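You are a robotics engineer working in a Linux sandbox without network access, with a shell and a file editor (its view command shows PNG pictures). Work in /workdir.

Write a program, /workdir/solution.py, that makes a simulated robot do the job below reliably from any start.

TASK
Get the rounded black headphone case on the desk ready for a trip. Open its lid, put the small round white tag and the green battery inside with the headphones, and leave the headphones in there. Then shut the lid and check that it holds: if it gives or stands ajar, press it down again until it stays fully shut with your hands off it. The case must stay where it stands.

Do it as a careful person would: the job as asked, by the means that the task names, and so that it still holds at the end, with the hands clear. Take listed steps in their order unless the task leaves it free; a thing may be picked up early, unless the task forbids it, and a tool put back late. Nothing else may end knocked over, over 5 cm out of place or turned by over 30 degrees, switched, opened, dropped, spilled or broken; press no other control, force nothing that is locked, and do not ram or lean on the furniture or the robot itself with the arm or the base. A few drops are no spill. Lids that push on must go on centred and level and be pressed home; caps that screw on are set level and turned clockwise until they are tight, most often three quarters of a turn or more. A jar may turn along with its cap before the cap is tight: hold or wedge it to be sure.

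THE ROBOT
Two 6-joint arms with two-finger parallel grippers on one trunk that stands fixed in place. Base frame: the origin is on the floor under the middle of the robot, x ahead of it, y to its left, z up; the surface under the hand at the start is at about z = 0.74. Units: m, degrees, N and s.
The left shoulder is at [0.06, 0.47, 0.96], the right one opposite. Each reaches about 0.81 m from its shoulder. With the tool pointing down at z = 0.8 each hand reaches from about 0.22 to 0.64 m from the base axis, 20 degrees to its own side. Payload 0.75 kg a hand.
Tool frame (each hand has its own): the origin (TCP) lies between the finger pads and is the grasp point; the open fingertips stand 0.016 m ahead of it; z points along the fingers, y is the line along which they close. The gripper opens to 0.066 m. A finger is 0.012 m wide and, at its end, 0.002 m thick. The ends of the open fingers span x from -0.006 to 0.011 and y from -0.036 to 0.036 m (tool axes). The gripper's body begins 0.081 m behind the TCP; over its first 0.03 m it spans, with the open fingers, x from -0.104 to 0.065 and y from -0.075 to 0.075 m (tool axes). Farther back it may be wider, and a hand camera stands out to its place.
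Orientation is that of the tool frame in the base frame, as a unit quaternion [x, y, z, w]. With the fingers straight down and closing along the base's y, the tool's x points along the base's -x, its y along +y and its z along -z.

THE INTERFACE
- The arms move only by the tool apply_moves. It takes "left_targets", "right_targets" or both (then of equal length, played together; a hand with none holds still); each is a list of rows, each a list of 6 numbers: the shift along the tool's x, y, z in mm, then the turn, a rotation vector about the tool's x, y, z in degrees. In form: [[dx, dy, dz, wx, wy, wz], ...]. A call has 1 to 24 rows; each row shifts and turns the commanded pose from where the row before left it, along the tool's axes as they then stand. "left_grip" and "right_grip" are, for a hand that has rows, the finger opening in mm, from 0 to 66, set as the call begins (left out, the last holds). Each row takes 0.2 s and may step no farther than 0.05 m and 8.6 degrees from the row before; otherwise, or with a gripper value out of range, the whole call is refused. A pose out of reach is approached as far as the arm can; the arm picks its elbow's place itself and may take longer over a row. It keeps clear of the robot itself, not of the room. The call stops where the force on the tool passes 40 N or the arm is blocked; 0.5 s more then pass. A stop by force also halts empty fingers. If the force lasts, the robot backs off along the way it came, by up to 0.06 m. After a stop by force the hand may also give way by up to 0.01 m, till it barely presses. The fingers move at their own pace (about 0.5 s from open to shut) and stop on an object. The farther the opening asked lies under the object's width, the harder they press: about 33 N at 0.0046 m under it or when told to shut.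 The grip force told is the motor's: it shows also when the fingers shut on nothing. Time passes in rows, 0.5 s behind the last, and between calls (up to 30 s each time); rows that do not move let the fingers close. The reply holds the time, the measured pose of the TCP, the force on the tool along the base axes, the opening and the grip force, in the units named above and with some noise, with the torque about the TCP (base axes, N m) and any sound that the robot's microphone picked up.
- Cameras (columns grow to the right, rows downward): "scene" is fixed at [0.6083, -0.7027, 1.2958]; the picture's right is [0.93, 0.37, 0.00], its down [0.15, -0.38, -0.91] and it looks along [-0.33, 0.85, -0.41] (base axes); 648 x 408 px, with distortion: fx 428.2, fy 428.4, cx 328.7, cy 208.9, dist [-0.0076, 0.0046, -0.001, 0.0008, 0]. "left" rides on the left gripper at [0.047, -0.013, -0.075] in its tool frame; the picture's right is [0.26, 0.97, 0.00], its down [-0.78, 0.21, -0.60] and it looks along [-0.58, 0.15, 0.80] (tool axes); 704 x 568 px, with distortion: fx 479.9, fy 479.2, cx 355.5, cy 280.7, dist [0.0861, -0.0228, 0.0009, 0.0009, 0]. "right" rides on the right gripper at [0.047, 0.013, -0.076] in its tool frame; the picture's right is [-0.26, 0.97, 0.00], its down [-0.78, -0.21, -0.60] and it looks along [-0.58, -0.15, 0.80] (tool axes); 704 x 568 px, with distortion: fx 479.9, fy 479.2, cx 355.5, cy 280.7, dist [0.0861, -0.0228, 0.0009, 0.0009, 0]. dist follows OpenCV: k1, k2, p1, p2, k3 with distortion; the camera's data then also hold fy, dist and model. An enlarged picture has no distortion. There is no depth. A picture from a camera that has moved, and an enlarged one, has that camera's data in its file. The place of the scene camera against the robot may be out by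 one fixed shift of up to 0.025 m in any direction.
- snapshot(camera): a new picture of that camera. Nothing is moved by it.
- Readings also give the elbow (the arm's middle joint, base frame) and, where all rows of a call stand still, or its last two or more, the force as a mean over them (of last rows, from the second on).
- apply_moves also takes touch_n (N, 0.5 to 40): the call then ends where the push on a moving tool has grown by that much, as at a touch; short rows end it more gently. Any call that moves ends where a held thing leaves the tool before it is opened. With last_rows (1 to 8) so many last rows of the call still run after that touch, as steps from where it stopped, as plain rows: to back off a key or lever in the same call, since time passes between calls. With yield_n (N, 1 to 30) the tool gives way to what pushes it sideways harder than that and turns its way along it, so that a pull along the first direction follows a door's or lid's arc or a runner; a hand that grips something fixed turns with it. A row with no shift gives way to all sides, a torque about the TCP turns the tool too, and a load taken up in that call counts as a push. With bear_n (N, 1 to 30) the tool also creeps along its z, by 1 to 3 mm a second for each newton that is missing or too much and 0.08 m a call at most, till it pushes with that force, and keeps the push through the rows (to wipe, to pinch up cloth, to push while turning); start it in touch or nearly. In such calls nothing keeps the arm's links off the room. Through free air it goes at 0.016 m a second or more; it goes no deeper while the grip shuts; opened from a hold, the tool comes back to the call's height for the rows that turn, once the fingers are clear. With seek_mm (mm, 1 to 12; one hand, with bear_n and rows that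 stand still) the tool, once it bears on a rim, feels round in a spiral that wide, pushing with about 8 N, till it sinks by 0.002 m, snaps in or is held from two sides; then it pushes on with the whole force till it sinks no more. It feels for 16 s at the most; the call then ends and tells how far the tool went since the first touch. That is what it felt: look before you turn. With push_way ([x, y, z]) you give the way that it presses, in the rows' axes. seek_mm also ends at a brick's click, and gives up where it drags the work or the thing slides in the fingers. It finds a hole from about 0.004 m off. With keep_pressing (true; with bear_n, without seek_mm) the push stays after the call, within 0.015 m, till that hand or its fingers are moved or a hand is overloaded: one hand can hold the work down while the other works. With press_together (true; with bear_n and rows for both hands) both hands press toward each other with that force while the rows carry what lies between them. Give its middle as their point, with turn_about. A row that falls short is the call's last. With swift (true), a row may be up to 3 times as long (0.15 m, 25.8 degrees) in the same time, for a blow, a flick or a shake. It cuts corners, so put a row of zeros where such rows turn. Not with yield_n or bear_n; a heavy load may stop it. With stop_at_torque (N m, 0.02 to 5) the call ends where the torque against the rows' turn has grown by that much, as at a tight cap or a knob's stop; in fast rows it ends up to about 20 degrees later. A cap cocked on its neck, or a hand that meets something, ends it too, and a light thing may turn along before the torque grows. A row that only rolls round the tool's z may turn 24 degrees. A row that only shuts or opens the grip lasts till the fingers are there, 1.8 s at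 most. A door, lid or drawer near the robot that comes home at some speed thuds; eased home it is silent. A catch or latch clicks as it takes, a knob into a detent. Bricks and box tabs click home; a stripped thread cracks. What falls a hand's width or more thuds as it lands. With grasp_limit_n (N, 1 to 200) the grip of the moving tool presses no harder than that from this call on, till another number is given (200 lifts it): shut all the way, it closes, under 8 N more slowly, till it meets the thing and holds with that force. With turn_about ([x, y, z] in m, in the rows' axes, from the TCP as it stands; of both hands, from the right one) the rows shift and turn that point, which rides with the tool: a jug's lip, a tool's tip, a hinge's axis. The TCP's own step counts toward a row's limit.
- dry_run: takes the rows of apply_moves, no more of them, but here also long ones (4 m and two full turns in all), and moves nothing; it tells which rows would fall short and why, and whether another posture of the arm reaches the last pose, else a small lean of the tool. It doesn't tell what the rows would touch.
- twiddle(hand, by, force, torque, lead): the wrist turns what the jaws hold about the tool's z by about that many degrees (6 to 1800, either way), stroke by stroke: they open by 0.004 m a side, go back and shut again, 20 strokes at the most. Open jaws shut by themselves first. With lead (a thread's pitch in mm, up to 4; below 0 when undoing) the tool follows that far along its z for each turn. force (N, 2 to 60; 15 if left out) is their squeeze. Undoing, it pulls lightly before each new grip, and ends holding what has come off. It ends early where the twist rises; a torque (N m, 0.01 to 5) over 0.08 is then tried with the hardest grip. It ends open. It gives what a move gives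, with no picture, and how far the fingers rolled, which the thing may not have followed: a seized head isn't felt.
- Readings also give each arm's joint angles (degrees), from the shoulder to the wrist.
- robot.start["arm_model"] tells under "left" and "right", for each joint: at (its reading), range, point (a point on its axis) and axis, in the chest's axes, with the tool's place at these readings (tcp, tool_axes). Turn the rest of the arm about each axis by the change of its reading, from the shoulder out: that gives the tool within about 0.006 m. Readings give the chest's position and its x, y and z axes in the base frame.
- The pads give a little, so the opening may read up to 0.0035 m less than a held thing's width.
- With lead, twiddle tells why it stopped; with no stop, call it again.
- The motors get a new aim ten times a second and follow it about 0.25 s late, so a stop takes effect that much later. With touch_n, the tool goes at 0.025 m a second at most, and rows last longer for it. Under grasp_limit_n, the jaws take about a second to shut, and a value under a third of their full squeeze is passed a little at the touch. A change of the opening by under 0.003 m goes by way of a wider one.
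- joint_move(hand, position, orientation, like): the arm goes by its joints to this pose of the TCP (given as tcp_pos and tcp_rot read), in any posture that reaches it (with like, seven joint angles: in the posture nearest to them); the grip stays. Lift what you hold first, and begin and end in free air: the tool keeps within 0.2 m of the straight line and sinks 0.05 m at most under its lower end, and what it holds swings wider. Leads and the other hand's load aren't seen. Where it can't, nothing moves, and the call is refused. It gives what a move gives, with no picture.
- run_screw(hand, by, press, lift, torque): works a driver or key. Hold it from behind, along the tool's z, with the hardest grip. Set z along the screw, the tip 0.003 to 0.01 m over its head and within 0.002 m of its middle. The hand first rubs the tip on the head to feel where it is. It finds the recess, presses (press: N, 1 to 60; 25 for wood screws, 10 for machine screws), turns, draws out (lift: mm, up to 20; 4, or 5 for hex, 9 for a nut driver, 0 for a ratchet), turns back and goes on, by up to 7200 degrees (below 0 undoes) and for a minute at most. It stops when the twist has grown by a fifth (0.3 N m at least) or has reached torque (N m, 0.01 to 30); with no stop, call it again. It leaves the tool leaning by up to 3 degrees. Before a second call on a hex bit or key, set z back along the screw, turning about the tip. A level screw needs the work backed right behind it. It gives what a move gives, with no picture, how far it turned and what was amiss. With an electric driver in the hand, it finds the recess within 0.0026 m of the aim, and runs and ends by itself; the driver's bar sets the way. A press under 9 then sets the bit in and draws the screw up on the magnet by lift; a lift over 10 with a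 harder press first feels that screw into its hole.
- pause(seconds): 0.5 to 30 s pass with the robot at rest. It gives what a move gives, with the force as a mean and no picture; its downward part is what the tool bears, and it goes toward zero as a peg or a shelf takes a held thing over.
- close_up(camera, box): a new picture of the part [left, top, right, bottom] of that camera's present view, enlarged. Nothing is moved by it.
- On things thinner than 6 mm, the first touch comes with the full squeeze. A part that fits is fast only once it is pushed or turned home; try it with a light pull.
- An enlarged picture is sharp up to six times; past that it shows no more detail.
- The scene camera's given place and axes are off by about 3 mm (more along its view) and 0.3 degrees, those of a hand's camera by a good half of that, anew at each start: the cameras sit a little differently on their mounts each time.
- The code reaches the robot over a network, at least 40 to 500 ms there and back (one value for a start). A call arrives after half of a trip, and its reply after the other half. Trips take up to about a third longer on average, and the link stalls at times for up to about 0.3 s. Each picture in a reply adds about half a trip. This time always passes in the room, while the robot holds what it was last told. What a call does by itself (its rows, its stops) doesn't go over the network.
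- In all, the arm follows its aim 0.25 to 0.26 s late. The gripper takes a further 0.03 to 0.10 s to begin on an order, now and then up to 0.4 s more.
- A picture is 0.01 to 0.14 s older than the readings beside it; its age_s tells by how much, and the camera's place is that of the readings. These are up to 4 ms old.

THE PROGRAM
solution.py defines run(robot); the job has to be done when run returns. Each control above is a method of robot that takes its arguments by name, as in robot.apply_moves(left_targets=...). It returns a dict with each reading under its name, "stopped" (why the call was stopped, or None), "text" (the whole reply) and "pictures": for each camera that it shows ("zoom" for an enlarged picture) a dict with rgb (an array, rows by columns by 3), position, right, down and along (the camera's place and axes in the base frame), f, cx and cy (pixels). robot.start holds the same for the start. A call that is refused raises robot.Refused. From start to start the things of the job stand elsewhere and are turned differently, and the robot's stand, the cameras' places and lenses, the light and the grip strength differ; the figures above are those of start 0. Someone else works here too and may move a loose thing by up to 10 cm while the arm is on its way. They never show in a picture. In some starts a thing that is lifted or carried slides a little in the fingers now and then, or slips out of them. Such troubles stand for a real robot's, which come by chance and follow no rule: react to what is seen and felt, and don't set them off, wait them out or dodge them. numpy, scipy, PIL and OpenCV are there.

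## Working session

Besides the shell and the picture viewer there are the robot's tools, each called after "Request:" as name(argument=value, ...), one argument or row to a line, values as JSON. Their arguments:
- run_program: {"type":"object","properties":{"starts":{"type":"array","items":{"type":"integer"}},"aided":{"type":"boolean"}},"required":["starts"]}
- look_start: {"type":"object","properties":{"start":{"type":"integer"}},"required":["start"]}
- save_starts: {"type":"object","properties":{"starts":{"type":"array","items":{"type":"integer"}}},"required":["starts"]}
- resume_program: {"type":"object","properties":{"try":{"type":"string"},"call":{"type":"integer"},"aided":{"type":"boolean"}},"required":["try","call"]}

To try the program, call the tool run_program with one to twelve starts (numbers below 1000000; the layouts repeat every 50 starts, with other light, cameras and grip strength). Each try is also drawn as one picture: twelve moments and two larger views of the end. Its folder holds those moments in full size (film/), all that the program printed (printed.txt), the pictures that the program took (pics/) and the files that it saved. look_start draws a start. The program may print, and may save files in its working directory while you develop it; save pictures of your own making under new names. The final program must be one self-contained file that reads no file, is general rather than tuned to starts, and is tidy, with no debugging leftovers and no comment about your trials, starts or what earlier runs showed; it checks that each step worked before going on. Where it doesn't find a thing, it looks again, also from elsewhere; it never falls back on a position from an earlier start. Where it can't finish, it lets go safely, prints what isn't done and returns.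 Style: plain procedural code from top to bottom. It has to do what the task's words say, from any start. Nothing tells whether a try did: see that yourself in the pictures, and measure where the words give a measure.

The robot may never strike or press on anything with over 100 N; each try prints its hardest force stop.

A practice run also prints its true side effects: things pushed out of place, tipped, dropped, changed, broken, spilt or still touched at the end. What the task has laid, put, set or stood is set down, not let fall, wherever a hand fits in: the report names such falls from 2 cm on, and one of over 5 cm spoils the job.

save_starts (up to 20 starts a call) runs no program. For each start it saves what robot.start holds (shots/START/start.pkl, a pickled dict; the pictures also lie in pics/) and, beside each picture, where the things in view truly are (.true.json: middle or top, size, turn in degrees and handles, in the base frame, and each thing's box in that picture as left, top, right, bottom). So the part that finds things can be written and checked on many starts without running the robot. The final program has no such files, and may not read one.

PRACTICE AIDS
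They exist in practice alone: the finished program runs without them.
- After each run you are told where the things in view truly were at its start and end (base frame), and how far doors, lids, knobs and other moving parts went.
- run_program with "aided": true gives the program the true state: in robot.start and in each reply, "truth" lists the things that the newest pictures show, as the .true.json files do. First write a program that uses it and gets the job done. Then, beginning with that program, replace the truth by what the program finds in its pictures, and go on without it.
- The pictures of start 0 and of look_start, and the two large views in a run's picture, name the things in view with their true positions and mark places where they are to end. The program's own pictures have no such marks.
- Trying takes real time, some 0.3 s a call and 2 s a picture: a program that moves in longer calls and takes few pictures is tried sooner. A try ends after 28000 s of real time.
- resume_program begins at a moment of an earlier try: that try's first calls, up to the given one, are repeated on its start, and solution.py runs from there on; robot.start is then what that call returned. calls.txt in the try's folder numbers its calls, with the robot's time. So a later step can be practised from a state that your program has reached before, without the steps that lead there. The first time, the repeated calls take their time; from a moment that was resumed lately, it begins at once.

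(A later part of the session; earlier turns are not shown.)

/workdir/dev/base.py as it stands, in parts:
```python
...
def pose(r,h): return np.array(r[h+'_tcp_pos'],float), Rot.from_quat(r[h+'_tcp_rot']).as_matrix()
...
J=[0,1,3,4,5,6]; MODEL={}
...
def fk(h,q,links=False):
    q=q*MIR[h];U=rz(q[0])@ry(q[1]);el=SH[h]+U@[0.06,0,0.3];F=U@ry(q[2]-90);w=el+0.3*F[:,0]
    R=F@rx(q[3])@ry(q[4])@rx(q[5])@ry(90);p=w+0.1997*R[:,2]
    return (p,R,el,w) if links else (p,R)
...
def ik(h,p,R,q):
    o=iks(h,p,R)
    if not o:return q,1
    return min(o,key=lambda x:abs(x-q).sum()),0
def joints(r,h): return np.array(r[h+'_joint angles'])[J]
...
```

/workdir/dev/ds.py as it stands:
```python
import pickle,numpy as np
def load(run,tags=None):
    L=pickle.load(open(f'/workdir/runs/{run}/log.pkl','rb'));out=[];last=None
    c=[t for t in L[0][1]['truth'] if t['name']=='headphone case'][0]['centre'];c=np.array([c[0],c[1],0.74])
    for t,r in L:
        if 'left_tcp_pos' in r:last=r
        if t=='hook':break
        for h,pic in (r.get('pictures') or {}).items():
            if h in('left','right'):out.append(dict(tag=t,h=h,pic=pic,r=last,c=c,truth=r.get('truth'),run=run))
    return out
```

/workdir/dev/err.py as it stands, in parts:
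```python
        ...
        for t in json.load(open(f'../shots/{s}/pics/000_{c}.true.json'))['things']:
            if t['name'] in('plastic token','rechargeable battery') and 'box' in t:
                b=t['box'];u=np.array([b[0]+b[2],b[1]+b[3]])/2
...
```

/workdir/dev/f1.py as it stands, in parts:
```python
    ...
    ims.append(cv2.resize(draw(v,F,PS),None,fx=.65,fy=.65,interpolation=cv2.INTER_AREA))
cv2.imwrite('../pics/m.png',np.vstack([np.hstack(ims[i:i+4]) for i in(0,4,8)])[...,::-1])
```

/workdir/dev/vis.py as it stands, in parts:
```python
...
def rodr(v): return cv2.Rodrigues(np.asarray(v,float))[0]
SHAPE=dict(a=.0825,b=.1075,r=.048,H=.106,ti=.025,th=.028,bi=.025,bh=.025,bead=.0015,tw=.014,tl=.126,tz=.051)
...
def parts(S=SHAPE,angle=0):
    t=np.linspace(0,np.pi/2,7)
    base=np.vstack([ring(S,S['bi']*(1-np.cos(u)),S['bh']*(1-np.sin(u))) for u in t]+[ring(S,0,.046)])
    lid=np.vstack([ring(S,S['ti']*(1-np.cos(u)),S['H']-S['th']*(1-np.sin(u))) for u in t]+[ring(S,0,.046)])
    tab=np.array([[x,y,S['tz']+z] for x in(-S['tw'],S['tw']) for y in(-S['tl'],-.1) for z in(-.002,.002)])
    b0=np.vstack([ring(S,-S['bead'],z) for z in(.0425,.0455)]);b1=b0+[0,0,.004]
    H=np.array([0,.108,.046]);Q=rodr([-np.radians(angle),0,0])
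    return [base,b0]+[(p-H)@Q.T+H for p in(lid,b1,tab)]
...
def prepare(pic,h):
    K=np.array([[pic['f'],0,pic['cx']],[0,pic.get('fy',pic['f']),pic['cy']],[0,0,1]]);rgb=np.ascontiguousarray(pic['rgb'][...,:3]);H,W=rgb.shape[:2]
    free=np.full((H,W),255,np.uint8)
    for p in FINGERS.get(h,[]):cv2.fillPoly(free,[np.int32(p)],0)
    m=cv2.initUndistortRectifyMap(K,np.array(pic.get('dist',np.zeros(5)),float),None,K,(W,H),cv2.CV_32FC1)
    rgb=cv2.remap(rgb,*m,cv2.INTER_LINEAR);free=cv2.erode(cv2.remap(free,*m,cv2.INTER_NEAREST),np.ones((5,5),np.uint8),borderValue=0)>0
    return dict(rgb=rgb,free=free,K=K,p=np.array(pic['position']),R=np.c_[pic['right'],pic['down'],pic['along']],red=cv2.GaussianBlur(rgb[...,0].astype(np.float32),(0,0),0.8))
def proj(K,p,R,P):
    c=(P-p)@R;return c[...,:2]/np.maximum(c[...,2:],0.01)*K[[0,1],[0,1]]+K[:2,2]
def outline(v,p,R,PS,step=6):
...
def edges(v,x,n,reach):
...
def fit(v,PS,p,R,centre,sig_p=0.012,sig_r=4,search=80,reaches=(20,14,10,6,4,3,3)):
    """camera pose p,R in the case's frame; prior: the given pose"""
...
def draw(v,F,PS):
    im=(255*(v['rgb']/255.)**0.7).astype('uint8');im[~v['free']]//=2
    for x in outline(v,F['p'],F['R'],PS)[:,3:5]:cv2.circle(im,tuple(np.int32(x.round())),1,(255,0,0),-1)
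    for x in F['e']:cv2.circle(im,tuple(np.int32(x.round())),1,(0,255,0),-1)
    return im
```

View /workdir/pics/m.png

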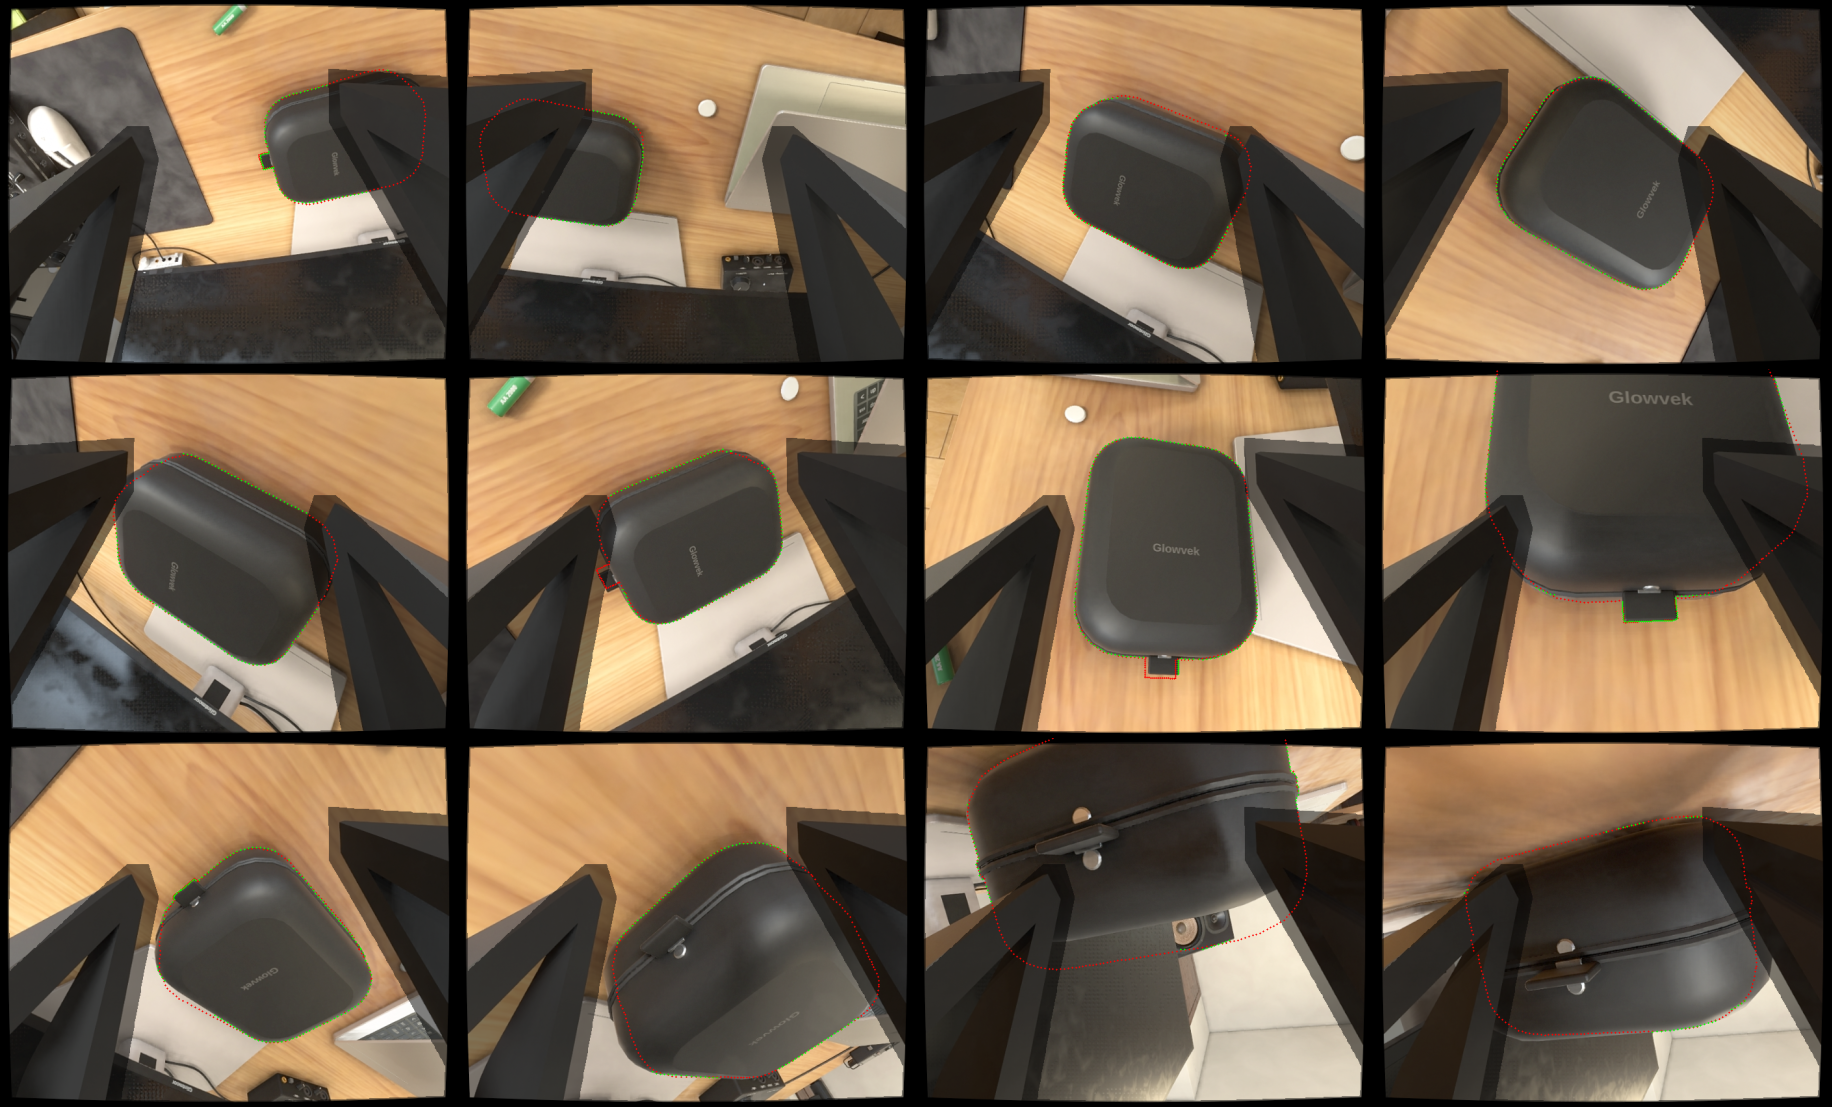

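```bash
cd /workdir/dev; cat > f2.py <<'E'
from vis import *;from ds import *;import time,pickle
np.set_printoptions(precision=1,suppress=True,linewidth=200)
D=[d for s in(1,2,3,4,7,8) for d in load(f'012_start{s}') if d['tag'] not in('pre','pre2')]
S=dict(SHAPE);S.update(H=.098)
def token(v,u):
    rgb=v['rgb'].astype(float);m=((rgb[...,2]>0.72*rgb[...,0])&(rgb[...,2]>140)&v['free']).astype('uint8')
    n,l,st,c=cv2.connectedComponentsWithStats(m)
    for i in np.argsort(np.linalg.norm(c-u,axis=1))[:2]:
        if i and 100<st[i,4]<5000 and np.linalg.norm(c[i]-u)<30 and st[i,4]>0.68*st[i,2]*st[i,3] and v['free'][cv2.dilate((l==i).astype('uint8'),np.ones((5,5)))>0].all():return c[i]
for d in D:
    d['v']=v=prepare(d['pic'],d['h']);F=fit(v,parts(S),v['p']-d['c'],v['R'],np.array([0,0,.05]));d['p'],d['R']=F['p'],F['R']
    T=[t for t in pickle.load(open(f'../runs/{d["run"]}/log.pkl','rb'))[0][1]['truth'] if t['name']=='plastic token'] if d['tag']=='start' else T
    d['T']=np.r_[T[0]['centre'][:2],.7425]-d['c'] if T else None
    d['tu']=token(v,proj(v['K'],d['p'],d['R'],d['T'])) if T else None
print(sum(d['tu'] is not None for d in D),len(D))
keys=list(S)
for reach in(30,30,20,20,14,10,10,6,6,4,4,3,3,3):
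    PS=parts(S);dPS=[parts(dict(S,**{k:S[k]+1e-5})) for k in keys];As=np.eye(len(keys))/0.01**2;bs=np.zeros(len(keys));keep=[];allr=[]
    for d in D:
        v,p,R=d['v'],d['p'],d['R'];o=outline(v,p,R,PS);dd,ok,seen=edges(v,o[:,3:5],o[:,5:7],reach);o=o[ok];n=o[:,5:7];e=o[:,3:5]+dd[ok,None]*n
        off=np.r_[0,np.cumsum([len(P) for P in PS])][o[:,7].astype(int)];i=off+o[:,8].astype(int);j=off+o[:,9].astype(int);fr=o[:,10:11]
        def f(s,Q=PS):
            Q=np.vstack(Q);X=Q[i]*(1-fr)+Q[j]*fr;r=((proj(v['K'],p+s[:3],rodr(s[3:])@R,X)-e)*n).sum(1)
            return r if d['tu'] is None else np.r_[r,3*(proj(v['K'],p+s[:3],rodr(s[3:])@R,d['T'])-d['tu'])]
        r=f(np.zeros(6));J=np.array([(f(s)-r)/1e-5 for s in np.eye(6)*1e-5]).T;Js=np.array([(f(np.zeros(6),Q)-r)/1e-5 for Q in dPS]).T
        c=max(1.0,reach/3);w=1/(1+(r/c)**2)/(c*c*2);Wp=np.r_[[0.012**-2]*3,[np.radians(4)**-2]*3]
        if d['tu'] is not None:w[-2:]=1/(1+(r[-2:]/c/5)**2)/(c*c*2)
        A=J.T@(J*w[:,None])+np.diag(Wp);b=J.T@(w*r)+Wp*np.r_[p-v['p']+d['c'],cv2.Rodrigues(R@v['R'].T)[0][:,0]];B=J.T@(Js*w[:,None])
        Ai=np.linalg.inv(A);As+=Js.T@(Js*w[:,None])-B.T@Ai@B;bs+=Js.T@(w*r)-B.T@Ai@b;keep.append((Ai,b,B));allr.append(r);d['e']=e;d['cov']=Ai;d['res']=r
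    ds=-np.linalg.solve(As,bs)
    for k,x in zip(keys,ds):S[k]+=x
    for d,(Ai,b,B) in zip(D,keep):s=-Ai@(b+B@ds);d['p']=d['p']+s[:3];d['R']=rodr(s[3:])@d['R']
    r=np.concatenate(allr);print(reach,len(r),round(np.median(abs(r)),2),{k:round(float(x*1000),1) for k,x in S.items()})
print(np.sqrt(np.diag(np.linalg.inv(As)))*1000)
ims=[cv2.resize(draw(d['v'],d,parts(S)),None,fx=.8,fy=.8,interpolation=cv2.INTER_AREA) for d in D[4:10]]
cv2.imwrite('../pics/m.png',np.vstack([np.hstack(ims[i:i+3]) for i in(0,3)])[...,::-1])
pickle.dump([{k:d[k] for k in('tag','h','p','R','c','run','cov','res')}|dict(vp=d['v']['p'],vR=d['v']['R'],r={k:x for k,x in d['r'].items() if k!='pictures'},tok=d['tu'] is not None) for d in D],open('ba.pkl','wb'))
E
python3 f2.py
```

```text
Traceback (most recent call last):
  File "/workdir/dev/f2.py", line 3, in <module>
    D=[d for s in(1,2,3,4,7,8) for d in load(f'012_start{s}') if d['tag'] not in('pre','pre2')]
                                        ~~~~^^^^^^^^^^^^^^^^^
  File "/workdir/dev/ds.py", line 4, in load
    c=[t for t in L[0][1]['truth'] if t['name']=='headphone case'][0]['centre'];c=np.array([c[0],c[1],0.74])
      ~~~~~~~~~~~~~~~~~~~~~~~~~~~~~~~~~~~~~~~~~~~~~~~~~~~~~~~~~~~~^^^
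IndexError: list index out of range
```

View /workdir/pics/m.png

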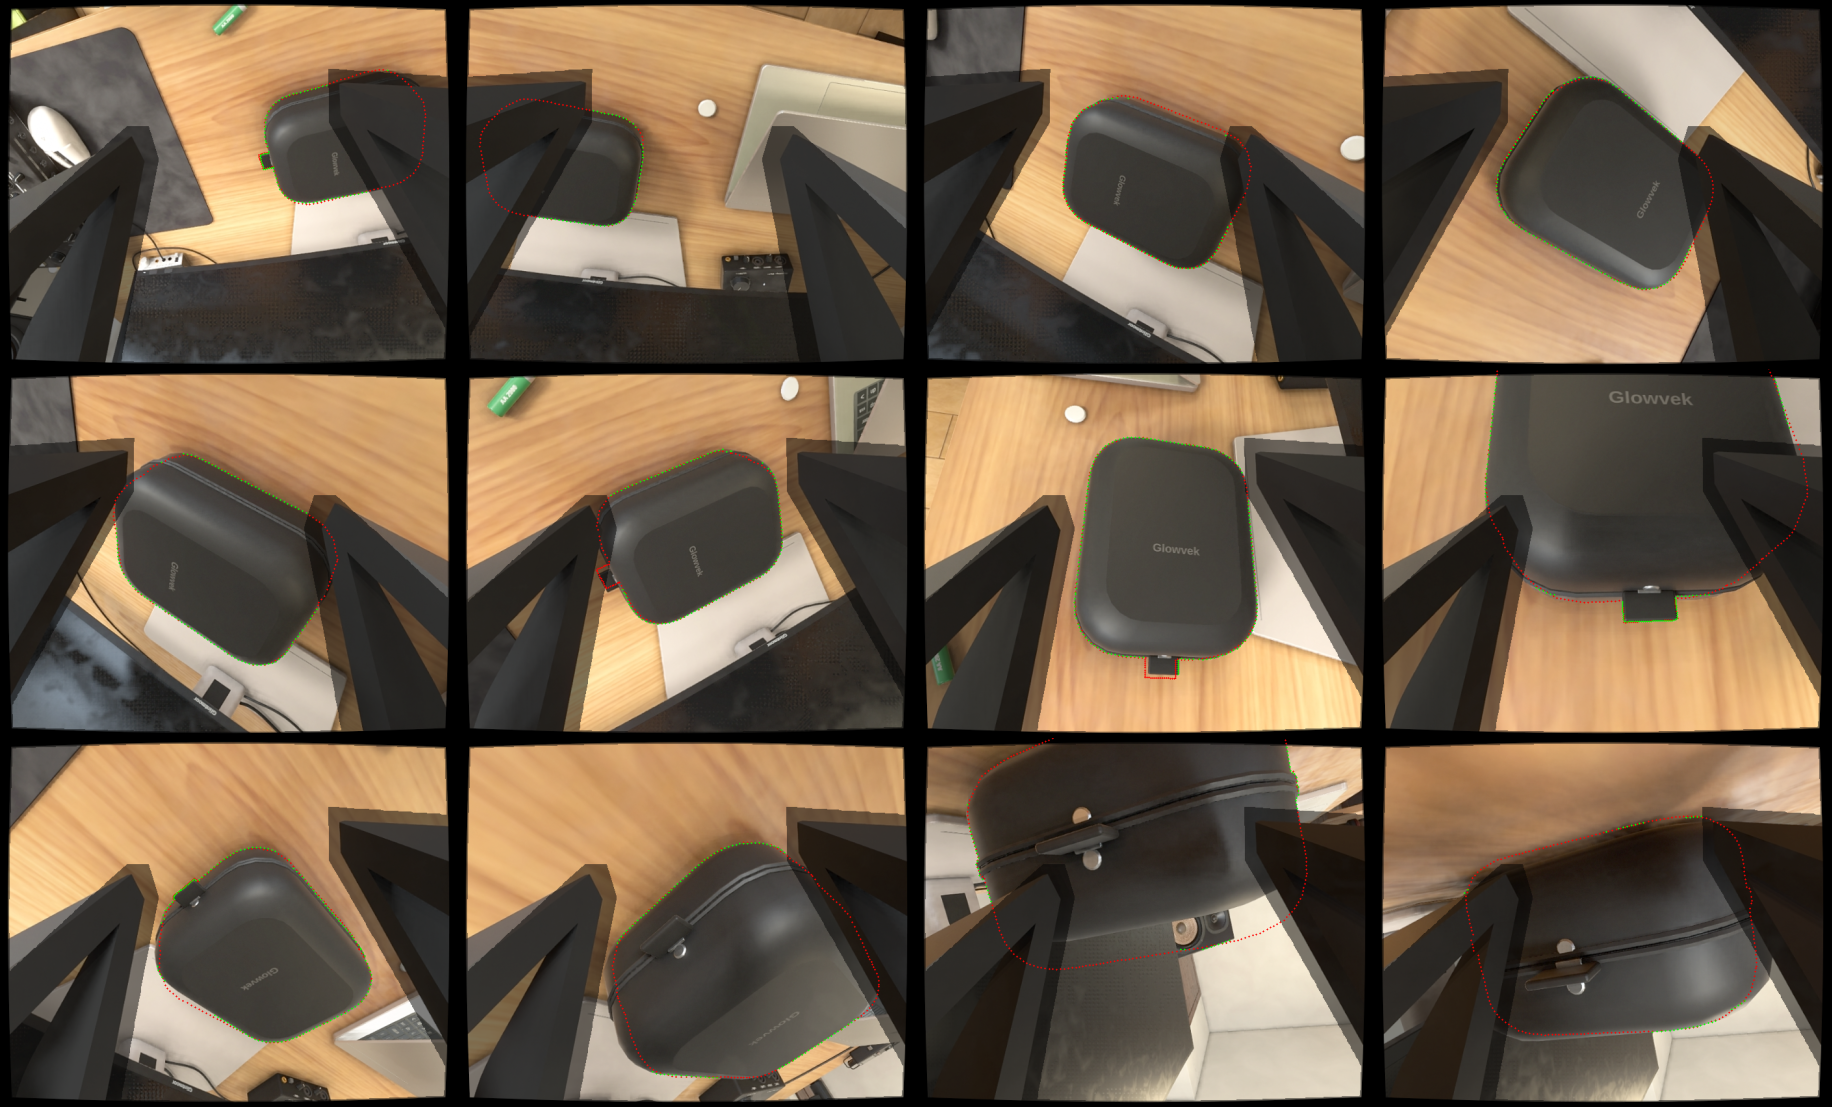

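```bash
cd /workdir/dev; python3 - <<'E'
s=open('ds.py').read()
s=s.replace("c=[t for t in L[0][1]['truth'] if t['name']=='headphone case'][0]['centre']","c=[t for _,r in L for t in r.get('truth',[]) if t['name']=='headphone case'][0]['centre']")
open('ds.py','w').write(s)
E
python3 f2.py
```

```text
21 60
30 7380 0.43 {'a': 82.2, 'b': 106.8, 'r': 44.8, 'H': 92.0, 'ti': 23.0, 'th': 26.6, 'bi': 21.1, 'bh': 25.7, 'bead': 2.0, 'tw': 13.6, 'tl': 123.3, 'tz': 50.9}
30 7456 0.48 {'a': 82.1, 'b': 106.6, 'r': 44.3, 'H': 90.9, 'ti': 21.1, 'th': 25.2, 'bi': 19.5, 'bh': 25.9, 'bead': 2.2, 'tw': 13.6, 'tl': 123.0, 'tz': 51.1}
20 7426 0.47 {'a': 82.0, 'b': 106.6, 'r': 44.4, 'H': 90.9, 'ti': 21.4, 'th': 24.6, 'bi': 18.9, 'bh': 26.4, 'bead': 2.2, 'tw': 13.6, 'tl': 122.8, 'tz': 51.3}
20 7425 0.4 {'a': 82.0, 'b': 106.6, 'r': 44.4, 'H': 90.8, 'ti': 21.2, 'th': 24.6, 'bi': 18.6, 'bh': 26.7, 'bead': 2.2, 'tw': 13.6, 'tl': 122.8, 'tz': 51.5}
14 7404 0.39 {'a': 82.0, 'b': 106.6, 'r': 44.6, 'H': 90.9, 'ti': 21.6, 'th': 24.6, 'bi': 18.6, 'bh': 26.7, 'bead': 2.2, 'tw': 13.6, 'tl': 122.7, 'tz': 51.5}
10 7380 0.34 {'a': 82.0, 'b': 106.7, 'r': 44.8, 'H': 90.8, 'ti': 21.5, 'th': 24.8, 'bi': 19.2, 'bh': 26.1, 'bead': 2.1, 'tw': 13.5, 'tl': 122.7, 'tz': 51.5}
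10 7383 0.31 {'a': 82.0, 'b': 106.7, 'r': 44.9, 'H': 90.8, 'ti': 21.6, 'th': 24.6, 'bi': 20.1, 'bh': 25.2, 'bead': 2.1, 'tw': 13.6, 'tl': 122.6, 'tz': 51.6}
6 7340 0.29 {'a': 82.0, 'b': 106.8, 'r': 45.1, 'H': 90.7, 'ti': 21.4, 'th': 24.7, 'bi': 21.2, 'bh': 24.2, 'bead': 2.0, 'tw': 13.5, 'tl': 122.6, 'tz': 51.6}
6 7326 0.26 {'a': 82.1, 'b': 106.8, 'r': 45.2, 'H': 90.7, 'ti': 21.4, 'th': 24.8, 'bi': 21.5, 'bh': 24.2, 'bead': 2.0, 'tw': 13.5, 'tl': 122.5, 'tz': 51.6}
4 7287 0.23 {'a': 82.1, 'b': 106.9, 'r': 45.2, 'H': 90.6, 'ti': 21.3, 'th': 24.9, 'bi': 21.6, 'bh': 24.1, 'bead': 1.9, 'tw': 13.5, 'tl': 122.5, 'tz': 51.4}
4 7282 0.21 {'a': 82.1, 'b': 106.9, 'r': 45.3, 'H': 90.6, 'ti': 21.5, 'th': 25.0, 'bi': 21.7, 'bh': 24.0, 'bead': 1.9, 'tw': 13.5, 'tl': 122.5, 'tz': 51.4}
3 7247 0.2 {'a': 82.1, 'b': 106.9, 'r': 45.3, 'H': 90.6, 'ti': 21.6, 'th': 25.0, 'bi': 21.8, 'bh': 24.1, 'bead': 1.8, 'tw': 13.5, 'tl': 122.5, 'tz': 51.4}
3 7255 0.19 {'a': 82.1, 'b': 106.9, 'r': 45.4, 'H': 90.6, 'ti': 21.6, 'th': 25.1, 'bi': 21.8, 'bh': 24.1, 'bead': 1.8, 'tw': 13.5, 'tl': 122.4, 'tz': 51.3}
3 7249 0.19 {'a': 82.1, 'b': 106.9, 'r': 45.4, 'H': 90.6, 'ti': 21.6, 'th': 25.1, 'bi': 21.8, 'bh': 24.1, 'bead': 1.8, 'tw': 13.5, 'tl': 122.4, 'tz': 51.3}
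[0.1 0.1 0.1 0.5 0.8 0.5 0.7 0.5 0.1 0.1 0.1 0.3]
```

View /workdir/pics/m.png

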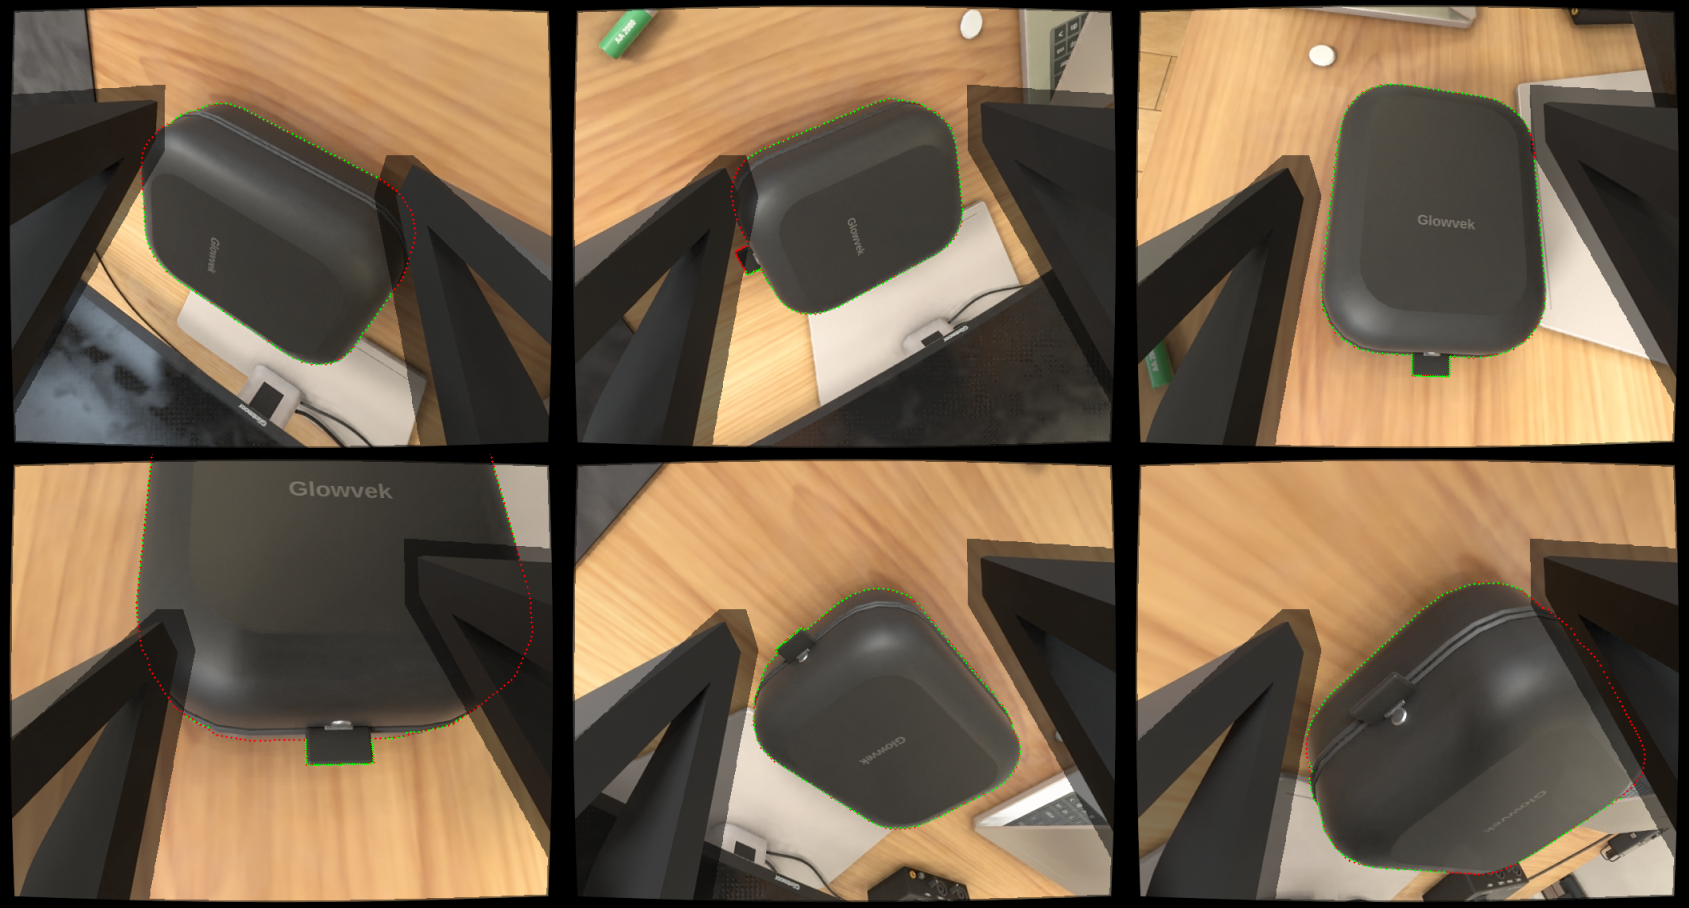

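```bash
cd /workdir/dev; sed -i "s/^SHAPE=.*/SHAPE=dict(a=.0823,b=.1071,r=.0455,H=.0908,ti=.0217,th=.025,bi=.0218,bh=.0241,bead=.0018,tw=.0135,tl=.1227,tz=.0513)/" vis.py; cat > f3.py <<'E'
from base import *
np.set_printoptions(precision=1,suppress=True,linewidth=200)
D=pickle.load(open('ba.pkl','rb'))
for d in sorted(D,key=lambda d:(d['run'],d['h'])):
    h=d['h'];p,R=pose(d['r'],h);dR=d['R']@d['vR'].T;pt=d['p']+d['c']+dR@(p-d['vp']);w=cv2.Rodrigues(dR)[0][:,0]
    d['pt'],d['Rt']=pt,dR@R
    if d['run'][-1] in '1234':print(d['run'][-1],h[0],d['tag'][:2],'tcp',(pt-p)*1e3,'rot',np.degrees(w),'tool',np.degrees(R.T@w),R.T@(pt-p)*1e3,'q',joints(d['r'],h).round(),round(np.median(abs(d['res'])),2),d['tok'])
E
python3 f3.py
```

```text
1 l st tcp [ 5.6 -1.4  3.6] rot [ 1.6  2.1 -1.9] tool [-1.6  2.   1.9] [-5.6 -1.3 -3.7] q [ 60.  18.  55.   0. 107.  60.] 0.25 True
1 l L1 tcp [ 2.8  4.2 -1.8] rot [-0.1  0.5 -1.9] tool [-0.   1.3  1.5] [-2.9  4.6 -0.4] q [49. 22. 68. 20. 74. 46.] 0.18 False
1 l L2 tcp [ 4.8  5.7 -5.5] rot [ 1.6  1.6 -0.3] tool [ 1.6 -1.   1.3] [ 2.2 -5.3  7.3] q [ 57.  25.  75. -43.  60. -81.] 0.23 False
1 l L3 tcp [ 4.2  4.7 -4.4] rot [ 0.7  0.2 -1.2] tool [-0.5  0.8  1.1] [-3.7  6.4  2.2] q [56. 17. 97. 14. 36. 47.] 0.17 False
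1 r st tcp [9.3 2.5 0.7] rot [-1.9 -3.9 -1.9] tool [ 1.8 -3.9  1.9] [-9.3  2.5 -0.7] q [ 60.   9.  68.   0. 103.  60.] 0.2 False
1 r R1 tcp [ 3.  -0.2 -8.9] rot [-3.4 -2.4 -0.1] tool [ 3.4 -2.2 -0.8] [-3.5 -4.4  7.5] q [41. 10. 87. 26. 69. 35.] 0.18 False
1 r R2 tcp [-12.7   7.7 -17. ] rot [-4.2 -0.5  1.6] tool [ 2.7 -3.2 -1.6] [ -4.7 -17.2  13.8] q [24. 19. 93. 70. 54. 56.] 0.24 True
1 r R3 tcp [-17.6  10.2 -14.6] rot [-4.2  0.2  3.1] tool [ 3.8 -3.  -1.9] [ -1.9 -20.7  13.9] q [20. 34. 97. 82. 51. 40.] 0.22 False
1 r R4 tcp [ 4.3  1.3 -4.4] rot [-4.  -3.   0.2] tool [ 4.4  2.3 -0.2] [-2.8 -3.8  4.1] q [ 33.  18.  84.   8.  78. -33.] 0.27 False
1 r R5 tcp [ -2.6   1.4 -10.9] rot [-4.6 -1.7  1.5] tool [ 3.1  3.9 -1.1] [ 3.2 -1.2 10.8] q [ 22.  36.  82.  30.  67. -55.] 0.16 False
2 l st tcp [ 5.9 -2.8  3.3] rot [ 1.6 -2.3 -2.8] tool [-1.6 -2.4  2.7] [-5.9 -2.7 -3.4] q [ 60.  11.  67.  -0. 104.  60.] 0.19 False
2 l L1 tcp [ 1.  -0.6 -4.3] rot [ 1.6 -3.4 -3. ] tool [-1.9 -1.9  4. ] [-1.3  1.2  4.1] q [45. 30. 56. 20. 80. 44.] 0.2 True
2 l L2 tcp [-0.2 -8.5  5.8] rot [ 3.1 -2.8 -3.2] tool [-1.3  2.5  4.5] [-0.3  9.4 -4.2] q [ 52.  31.  64. -40.  60. -88.] 0.22 True
2 l L3 tcp [-2.9 -5.1 -2.5] rot [ 2.1 -3.7 -4.2] tool [-1.2 -1.2  5.8] [ 3.6 -3.4  4.1] q [50. 23. 89. 17. 40. 41.] 0.18 True
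2 r st tcp [ 0.7 -4.8 -4.2] rot [-3.1  0.9  0.1] tool [ 3.1  0.9 -0. ] [-0.7 -4.7  4.3] q [ 50.   6.  72.   0. 102.  50.] 0.2 False
2 r R1 tcp [-0.6 -3.4 -5.1] rot [-2.4  1.4  1.3] tool [ 2.4  1.8 -0.3] [ 0.3 -5.5  2.9] q [37. 17. 76. 26. 74. 32.] 0.18 True
2 r R2 tcp [-1.7  0.1 -4.1] rot [-0.4  0.9  2.8] tool [ 2.8  0.8 -0.6] [-2.5 -3.1  1.9] q [22. 27. 80. 66. 58. 61.] 0.13 False
2 r R3 tcp [-1.   2.  -1.3] rot [0.6 0.8 2.7] tool [ 2.4  1.4 -0.5] [ 0.3 -1.3  2.2] q [18. 40. 84. 76. 54. 48.] 0.16 True
2 r R4 tcp [-1.2 -5.3 -2.6] rot [-1.8  2.1  0.8] tool [-1.1  2.6 -0.4] [ 5.4 -1.6  2.1] q [ 30.  28.  70.   8.  83. -35.] 0.14 False
2 r R5 tcp [-3.  -2.6 -1.7] rot [-0.8  2.   1.6] tool [-1.7  2.  -0.4] [4.1 1.  1. ] q [ 20.  46.  64.  28.  75. -52.] 0.21 False
3 l st tcp [ 6.9 -5.4  7. ] rot [0.9 1.3 1.7] tool [-0.9  1.3 -1.7] [-6.8 -5.3 -7.1] q [ 50.   6.  72.   0. 102.  50.] 0.21 True
3 l L1 tcp [-0.2  2.1 -1.4] rot [-0.1  0.6  1.2] tool [ 0.2  0.  -1.4] [0.1 2.5 0.4] q [45. 14. 79. 21. 72. 41.] 0.17 False
3 l L2 tcp [ 1.7  1.  -1.5] rot [-1.6  0.4  0.8] tool [-0.3 -0.6 -1.7] [ 0.6 -0.8  2.2] q [ 54.  17.  87. -44.  55. -80.] 0.15 False
3 l L3 tcp [-2.1  0.6 -3.2] rot [-0.3  0.   1.3] tool [ 0.1 -0.6 -1.1] [2.5 2.  2.1] q [ 51.  11. 107.  18.  34.  39.] 0.15 False
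3 r st tcp [-3.7  0.8 -7.4] rot [ 0.2  1.8 -5.1] tool [-0.3  1.8  5.1] [3.6 0.8 7.4] q [ 60.  19.  54.   0. 107.  60.] 0.16 False
3 r R1 tcp [ 0.8  0.2 -2.2] rot [ 1.   4.3 -5.2] tool [-1.6  1.5  6.4] [-1.  -0.8  2. ] q [46. 18. 77. 24. 70. 41.] 0.18 False
3 r R2 tcp [ 4.2 -2.6  1.3] rot [ 3.   5.2 -3.6] tool [-1.5  2.   6.6] [-1.9  4.  -2.6] q [30. 23. 86. 68. 50. 62.] 0.19 True
3 r R3 tcp [ 8.1 -2.3  2.2] rot [ 2.7  4.9 -4.4] tool [-1.9  1.4  6.7] [-1.7  8.3 -2.1] q [26. 36. 92. 83. 47. 43.] 0.09 False
3 r R4 tcp [-0.1  1.4 -2.5] rot [ 1.3  3.  -5.9] tool [-2.9 -0.5  6.1] [-1.   0.3  2.6] q [ 38.  24.  75.   8.  80. -27.] 0.18 False
3 r R5 tcp [2.9 2.7 0.4] rot [ 1.3  3.7 -5.7] tool [-2.1 -1.8  6.3] [-3.7 -1.4  0.2] q [ 27.  40.  74.  30.  68. -48.] 0.24 False
4 l st tcp [-1.3 -3.8  0.6] rot [-2.   1.   2.2] tool [ 2.   1.  -2.1] [ 1.3 -3.8 -0.7] q [ 50.   9.  69.  -0. 103.  50.] 0.21 True
4 l L1 tcp [-0.7 -1.5  1.6] rot [-2.5  1.6  2.6] tool [ 2.7  0.4 -2.9] [ 0.8 -2.1 -0.7] q [41. 22. 68. 22. 77. 38.] 0.17 True
4 l L2 tcp [ 0.1 -1.3 -3.2] rot [-3.7  1.2  2.2] tool [-0.5 -1.5 -4.1] [-2.5  0.2  2.4] q [ 49.  23.  78. -41.  54. -87.] 0.18 False
4 l L3 tcp [ 1.8 -3.3  1.5] rot [-2.6  1.5  3.1] tool [ 2.  -0.3 -3.8] [-1.8 -3.6  0.7] q [46. 16. 99. 21. 38. 33.] 0.17 True
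4 r st tcp [2.8 5.2 1.3] rot [-0.8 -1.5  3.2] tool [ 0.8 -1.5 -3.2] [-2.8  5.2 -1.4] q [ 60.   9.  63.  -0. 108.  60.] 0.14 False
4 r R1 tcp [ 1.6  2.  -2.1] rot [-0.6 -2.8  3.1] tool [ 0.9 -1.  -4. ] [-1.8  0.8  2.7] q [42. 24. 65. 24. 75. 39.] 0.17 True
4 r R2 tcp [-3.6  1.2 -7.3] rot [-1.6 -4.   2.2] tool [ 0.4 -1.1 -4.7] [-3.7 -5.9  4.2] q [27. 32. 73. 64. 55. 67.] 0.23 True
4 r R3 tcp [-4.5  2.7 -5.9] rot [-1.9 -3.4  2.6] tool [ 0.9 -1.1 -4.4] [-2.2 -6.   4.7] q [23. 44. 77. 75. 50. 53.] 0.12 False
4 r R4 tcp [-0.7  3.  -1.3] rot [-0.9 -1.4  3.8] tool [ 1.4  0.7 -3.8] [-2.3  1.8  1.7] q [ 34.  34.  60.   8.  87. -30.] 0.19 False
4 r R5 tcp [-2.3  2.7 -3.5] rot [-0.5 -2.3  4. ] tool [ 1.   1.  -4.4] [-0.1  1.7  4.7] q [ 25.  50.  56.  28.  76. -46.] 0.18 False
```

```bash
cd /workdir/dev; cat > f4.py <<'E'
from base import *
from scipy.optimize import least_squares
np.set_printoptions(precision=1,suppress=True,linewidth=200)
D=pickle.load(open('ba.pkl','rb'))
def rv(R):return cv2.Rodrigues(R)[0][:,0]
def grav(h,q):
    def E(q):
        p,R,el,w=fk(h,q,True);return 1.0*el[2]+1.0*w[2]+0.8*(p-0.1*R[:,2])[2]
    return np.array([(E(q+d)-E(q))/np.radians(0.01) for d in np.eye(6)*0.01])*9.81
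for d in D:
    d['q']=joints(d['r'],d['h']);d['g']=grav(d['h'],d['q']);p,R=fk(d['h'],d['q']);d['m']=R.T@(d['vp']-p);d['M']=R.T@d['vR']
    C=d['cov']+np.diag([.0005**2]*3+[.001**2]*3);d['W']=np.linalg.cholesky(np.linalg.inv(C)).T
G={}
for d in D:G.setdefault((d['run'],d['h']),[]).append(d)
def err(d,x,g):
    p,R=fk(d['h'],d['q']+x[:6]-g*d['g']);R2=R@rodr(np.radians(x[9:12]));p=p+R@x[6:9]/1000
    cp=p+R2@d['m'];cR=R2@d['M']
    e=np.r_[d['p']+d['c']-cp,rv(d['R']@cR.T)]
    return e,e[:3]+np.cross(e[3:],p-cp)
for name,sig,useg in[('joints',[3]*6+[1.5]*3+[.2]*3,0),('tool',[.01]*6+[10]*3+[4]*3,0),('both',[3]*6+[10]*3+[4]*3,0),('both+g',[3]*6+[10]*3+[4]*3,1),('joints+g',[3]*6+[1.5]*3+[.2]*3,1)]:
    sig=np.array(sig)
    def res(X):
        return np.concatenate([np.r_[np.concatenate([d['W']@err(d,X[6+12*i:18+12*i],X[:6]*useg)[0] for d in ds]),X[6+12*i:18+12*i]/sig] for i,ds in enumerate(G.values())]+[X[:6]/3])
    sp=np.zeros((len(res(np.zeros(6+12*len(G)))),6+12*len(G)));sp[:,:6]=1;k=0
    for i,ds in enumerate(G.values()):n=6*len(ds)+12;sp[k:k+n,6+12*i:18+12*i]=1;k+=n
    o=least_squares(res,np.zeros(6+12*len(G)),jac_sparsity=sp,x_scale='jac',max_nfev=15);X=o.x
    E=np.array([err(d,X[6+12*i:18+12*i],X[:6]*useg)[1] for i,ds in enumerate(G.values()) for d in ds])
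    print(name,'chi2',round(2*o.cost),'n',6*len(D),'tcp rms',np.sqrt((E**2).mean(0))*1e3,'g',np.round(X[:6]*useg,2).tolist())
    if name in('both','joints+g'):
        for i,k in enumerate(G):print('  ',k[0][-1],k[1][0],X[6+12*i:12+12*i],X[12+12*i:15+12*i],X[15+12*i:18+12*i])
E
python3 f4.py
```

```text
joints chi2 249 n 360 tcp rms [1.6 1.8 1.7] g [-0.0, 0.0, 0.0, 0.0, 0.0, 0.0]
tool chi2 21766 n 360 tcp rms [4.7 4.1 5.1] g [-0.0, 0.0, 0.0, 0.0, 0.0, 0.0]
both chi2 177 n 360 tcp rms [1.7 2.  1.8] g [0.0, 0.0, 0.0, 0.0, 0.0, 0.0]
   1 r [ 1.9 -0.1  0.3 -5.  -1.1  0.9] [-1.2 -1.7  3.8] [0.1 0.1 1.6]
   1 l [-0.8  0.3 -0.6  1.2  1.5 -1. ] [-1.   2.7  2.7] [-0.1 -0.4  1.7]
   2 r [-0.4  0.8 -1.1 -0.4  3.1 -0.1] [-2.5  1.   2.3] [ 0.4 -0.1 -0.3]
   2 l [ 1.2  0.4 -0.6 -3.2 -0.2 -0.8] [0.2 0.4 0.8] [-0.1  0.   1.4]
   3 r [-1.1 -0.1  0.1  2.7  0.7  1.6] [-2.6 -1.2  4.6] [-0.2 -0.   2.9]
   3 l [ 0.1  0.1 -0.1  0.   0.1  0.5] [1.3 0.8 0.9] [-0.1 -0.4 -1. ]
   4 r [ 0.7 -0.   0.2 -1.7 -0.4 -1.1] [-1.5  0.8  0.3] [-0.3 -0.2 -2. ]
   4 l [-0.2 -0.3 -0.1  1.8 -0.4  0.8] [-0.7  1.3  3.2] [ 0.5 -0.1 -1.6]
   7 r [ 0.   0.7 -1.  -0.8  2.2 -1.1] [-2.9  0.3  2.1] [ 0.  -0.1 -1.9]
   7 l [ 0.3 -0.4  0.3  0.1 -1.1 -0. ] [1.2 0.  1.3] [0.  0.2 0. ]
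   8 r [-1.5 -0.1  0.3  5.  -1.1 -1.2] [ 3.6 -0.2 -4. ] [-0.2 -0.2 -2.1]
   8 l [-0.7 -0.4  0.7  1.8 -1.1  1.1] [-0.8  2.8 -0.9] [ 0.2 -0.2 -1.9]
both+g chi2 167 n 360 tcp rms [1.7 2.  1.8] g [-0.0, -0.0, 0.1, 0.03, -0.17, 0.0]
joints+g chi2 238 n 360 tcp rms [1.6 1.8 1.7] g [0.0, -0.0, 0.1, -0.04, -0.22, 0.0]
   1 r [ 2.   0.1 -0.4 -5.  -1.1  2.5] [-0.8 -1.5  2.7] [0. 0. 0.]
   1 l [-0.8  0.6 -1.2  1.1  1.4 -2.6] [-0.9  1.9  0.5] [-0.2 -0.2  0. ]
   2 r [-0.4  1.  -1.8 -0.5  3.1 -0.4] [-2.3  0.9  1.5] [ 0.3 -0.1 -0. ]
   2 l [ 1.2  0.5 -1.3 -3.2 -0.2 -2.2] [0.4 0.5 0.2] [-0.1  0.   0. ]
   3 r [-1.   0.1 -0.5  2.7  0.7  4.6] [-2.1 -0.8  3.4] [-0.2 -0.   0. ]
   3 l [ 0.1  0.1 -0.5 -0.  -0.   1.6] [ 0.8  0.7 -0.1] [-0.  -0.2 -0. ]
   4 r [ 0.7 -0.  -0.3 -1.7 -0.5 -3.2] [-1.4  0.9  0.3] [-0.2 -0.2 -0. ]
   4 l [-0.2  0.1 -0.9  1.9 -0.4  2.5] [-0.1  0.4  1.1] [ 0.3 -0.  -0. ]
   7 r [ 0.   0.9 -1.6 -0.8  2.1 -3. ] [-2.5  0.3  1.4] [-0.  -0.1 -0. ]
   7 l [ 0.3 -0.3 -0.3  0.2 -1.  -0.1] [1.5 0.1 0.8] [-0.   0.2  0. ]
   8 r [-1.5 -0.3 -0.1  4.9 -1.2 -3.3] [ 3.2 -0.  -3.3] [-0.1 -0.2 -0. ]
   8 l [-0.7 -0.4  0.2  1.8 -1.2  3.1] [-0.8  1.8 -1.1] [ 0.1 -0.1 -0. ]
```

```bash
cd /workdir/dev; cat > f5.py <<'E'
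from base import *
import matplotlib;matplotlib.use('Agg');import matplotlib.pyplot as plt
np.set_printoptions(precision=1,suppress=True,linewidth=200)
def grav(h,q):
    def E(q):
        p,R,el,w=fk(h,q,True);return 1.0*el[2]+1.0*w[2]+0.8*(p-0.1*R[:,2])[2]
    return np.array([(E(q+d)-E(q))/np.radians(0.01) for d in np.eye(6)*0.01])*9.81
fig,ax=plt.subplots(2,6,figsize=(18,8))
for n,s in enumerate((1,2,3,4,7,8)):
    L=pickle.load(open(f'../runs/012_start{s}/log.pkl','rb'));prev={h:joints(L[0][1],h) for h in('left','right')}
    for t,r in L:
        if 'cmd' not in r or t in('hook','pop'):continue
        for h in prev:
            q=joints(r,h)
            if abs(q-prev[h]).max()<1:continue
            qc=ik(h,*r['cmd'][h],q)[0];g=grav(h,q)
            for j in range(6):
                ax[0,j].plot(q[j]-prev[h][j],qc[j]-q[j],'o' if h=='left' else 'x',c=f'C{n}');ax[1,j].plot(g[j],qc[j]-q[j],'^' if q[j]>prev[h][j] else 'v',c=f'C{n}')
            prev[h]=q
plt.tight_layout();plt.savefig('../pics/m.png',dpi=90)
E
python3 f5.py; grep -c . ../runs/012_start1/printed.txt; python3 - <<'E'
import pickle
L=pickle.load(open('/workdir/runs/012_start1/log.pkl','rb'))
print(L[3][1]['text'])
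E
```

```text
16
time_s: 2.3
left_tcp_pos: [0.3512, 0.0296, 1.0381]
left_tcp_rot: [0.001, 0.975, -0.219, -0.032]
left_force: [2.3, -2.5, 6.7]
left_wrist_torque: [0.36, 0.15, -0.08]
left_finger_gap: 0.0659
left_gripper_force: 0.1
left_joint angles: [49.4, 22.0, 0.0, 67.6, 19.8, 74.0, 46.5]
left_elbow: [0.1693, 0.3445, 1.2161]
right_tcp_pos: [0.2607, -0.1258, 1.1102]
right_tcp_rot: [0.0, 1.0, -0.005, -0.003]
right_force: [1.7, 1.6, 2.5]
right_wrist_torque: [0.01, 0.1, 0.02]
right_finger_gap: 0.066
right_gripper_force: 0.1
right_joint angles: [59.7, 9.3, 0.0, 68.5, 0.0, 102.8, 59.7]
right_elbow: [0.1146, -0.3769, 1.246]
left joints allow a turn about the tool's z of: [220.0, -130.0]
chest position: [0.0001, -0.0003, 0.96]
chest axes: [[1.0, 0.0, 0.0], [0.0, 1.0, 0.0], [0.0, 0.0, 1.0]]Traceback (most recent call last):
  File "/workdir/dev/f5.py", line 2, in <module>
    import matplotlib;matplotlib.use('Agg');import matplotlib.pyplot as plt
    ^^^^^^^^^^^^^^^^^
ModuleNotFoundError: No module named 'matplotlib'
```

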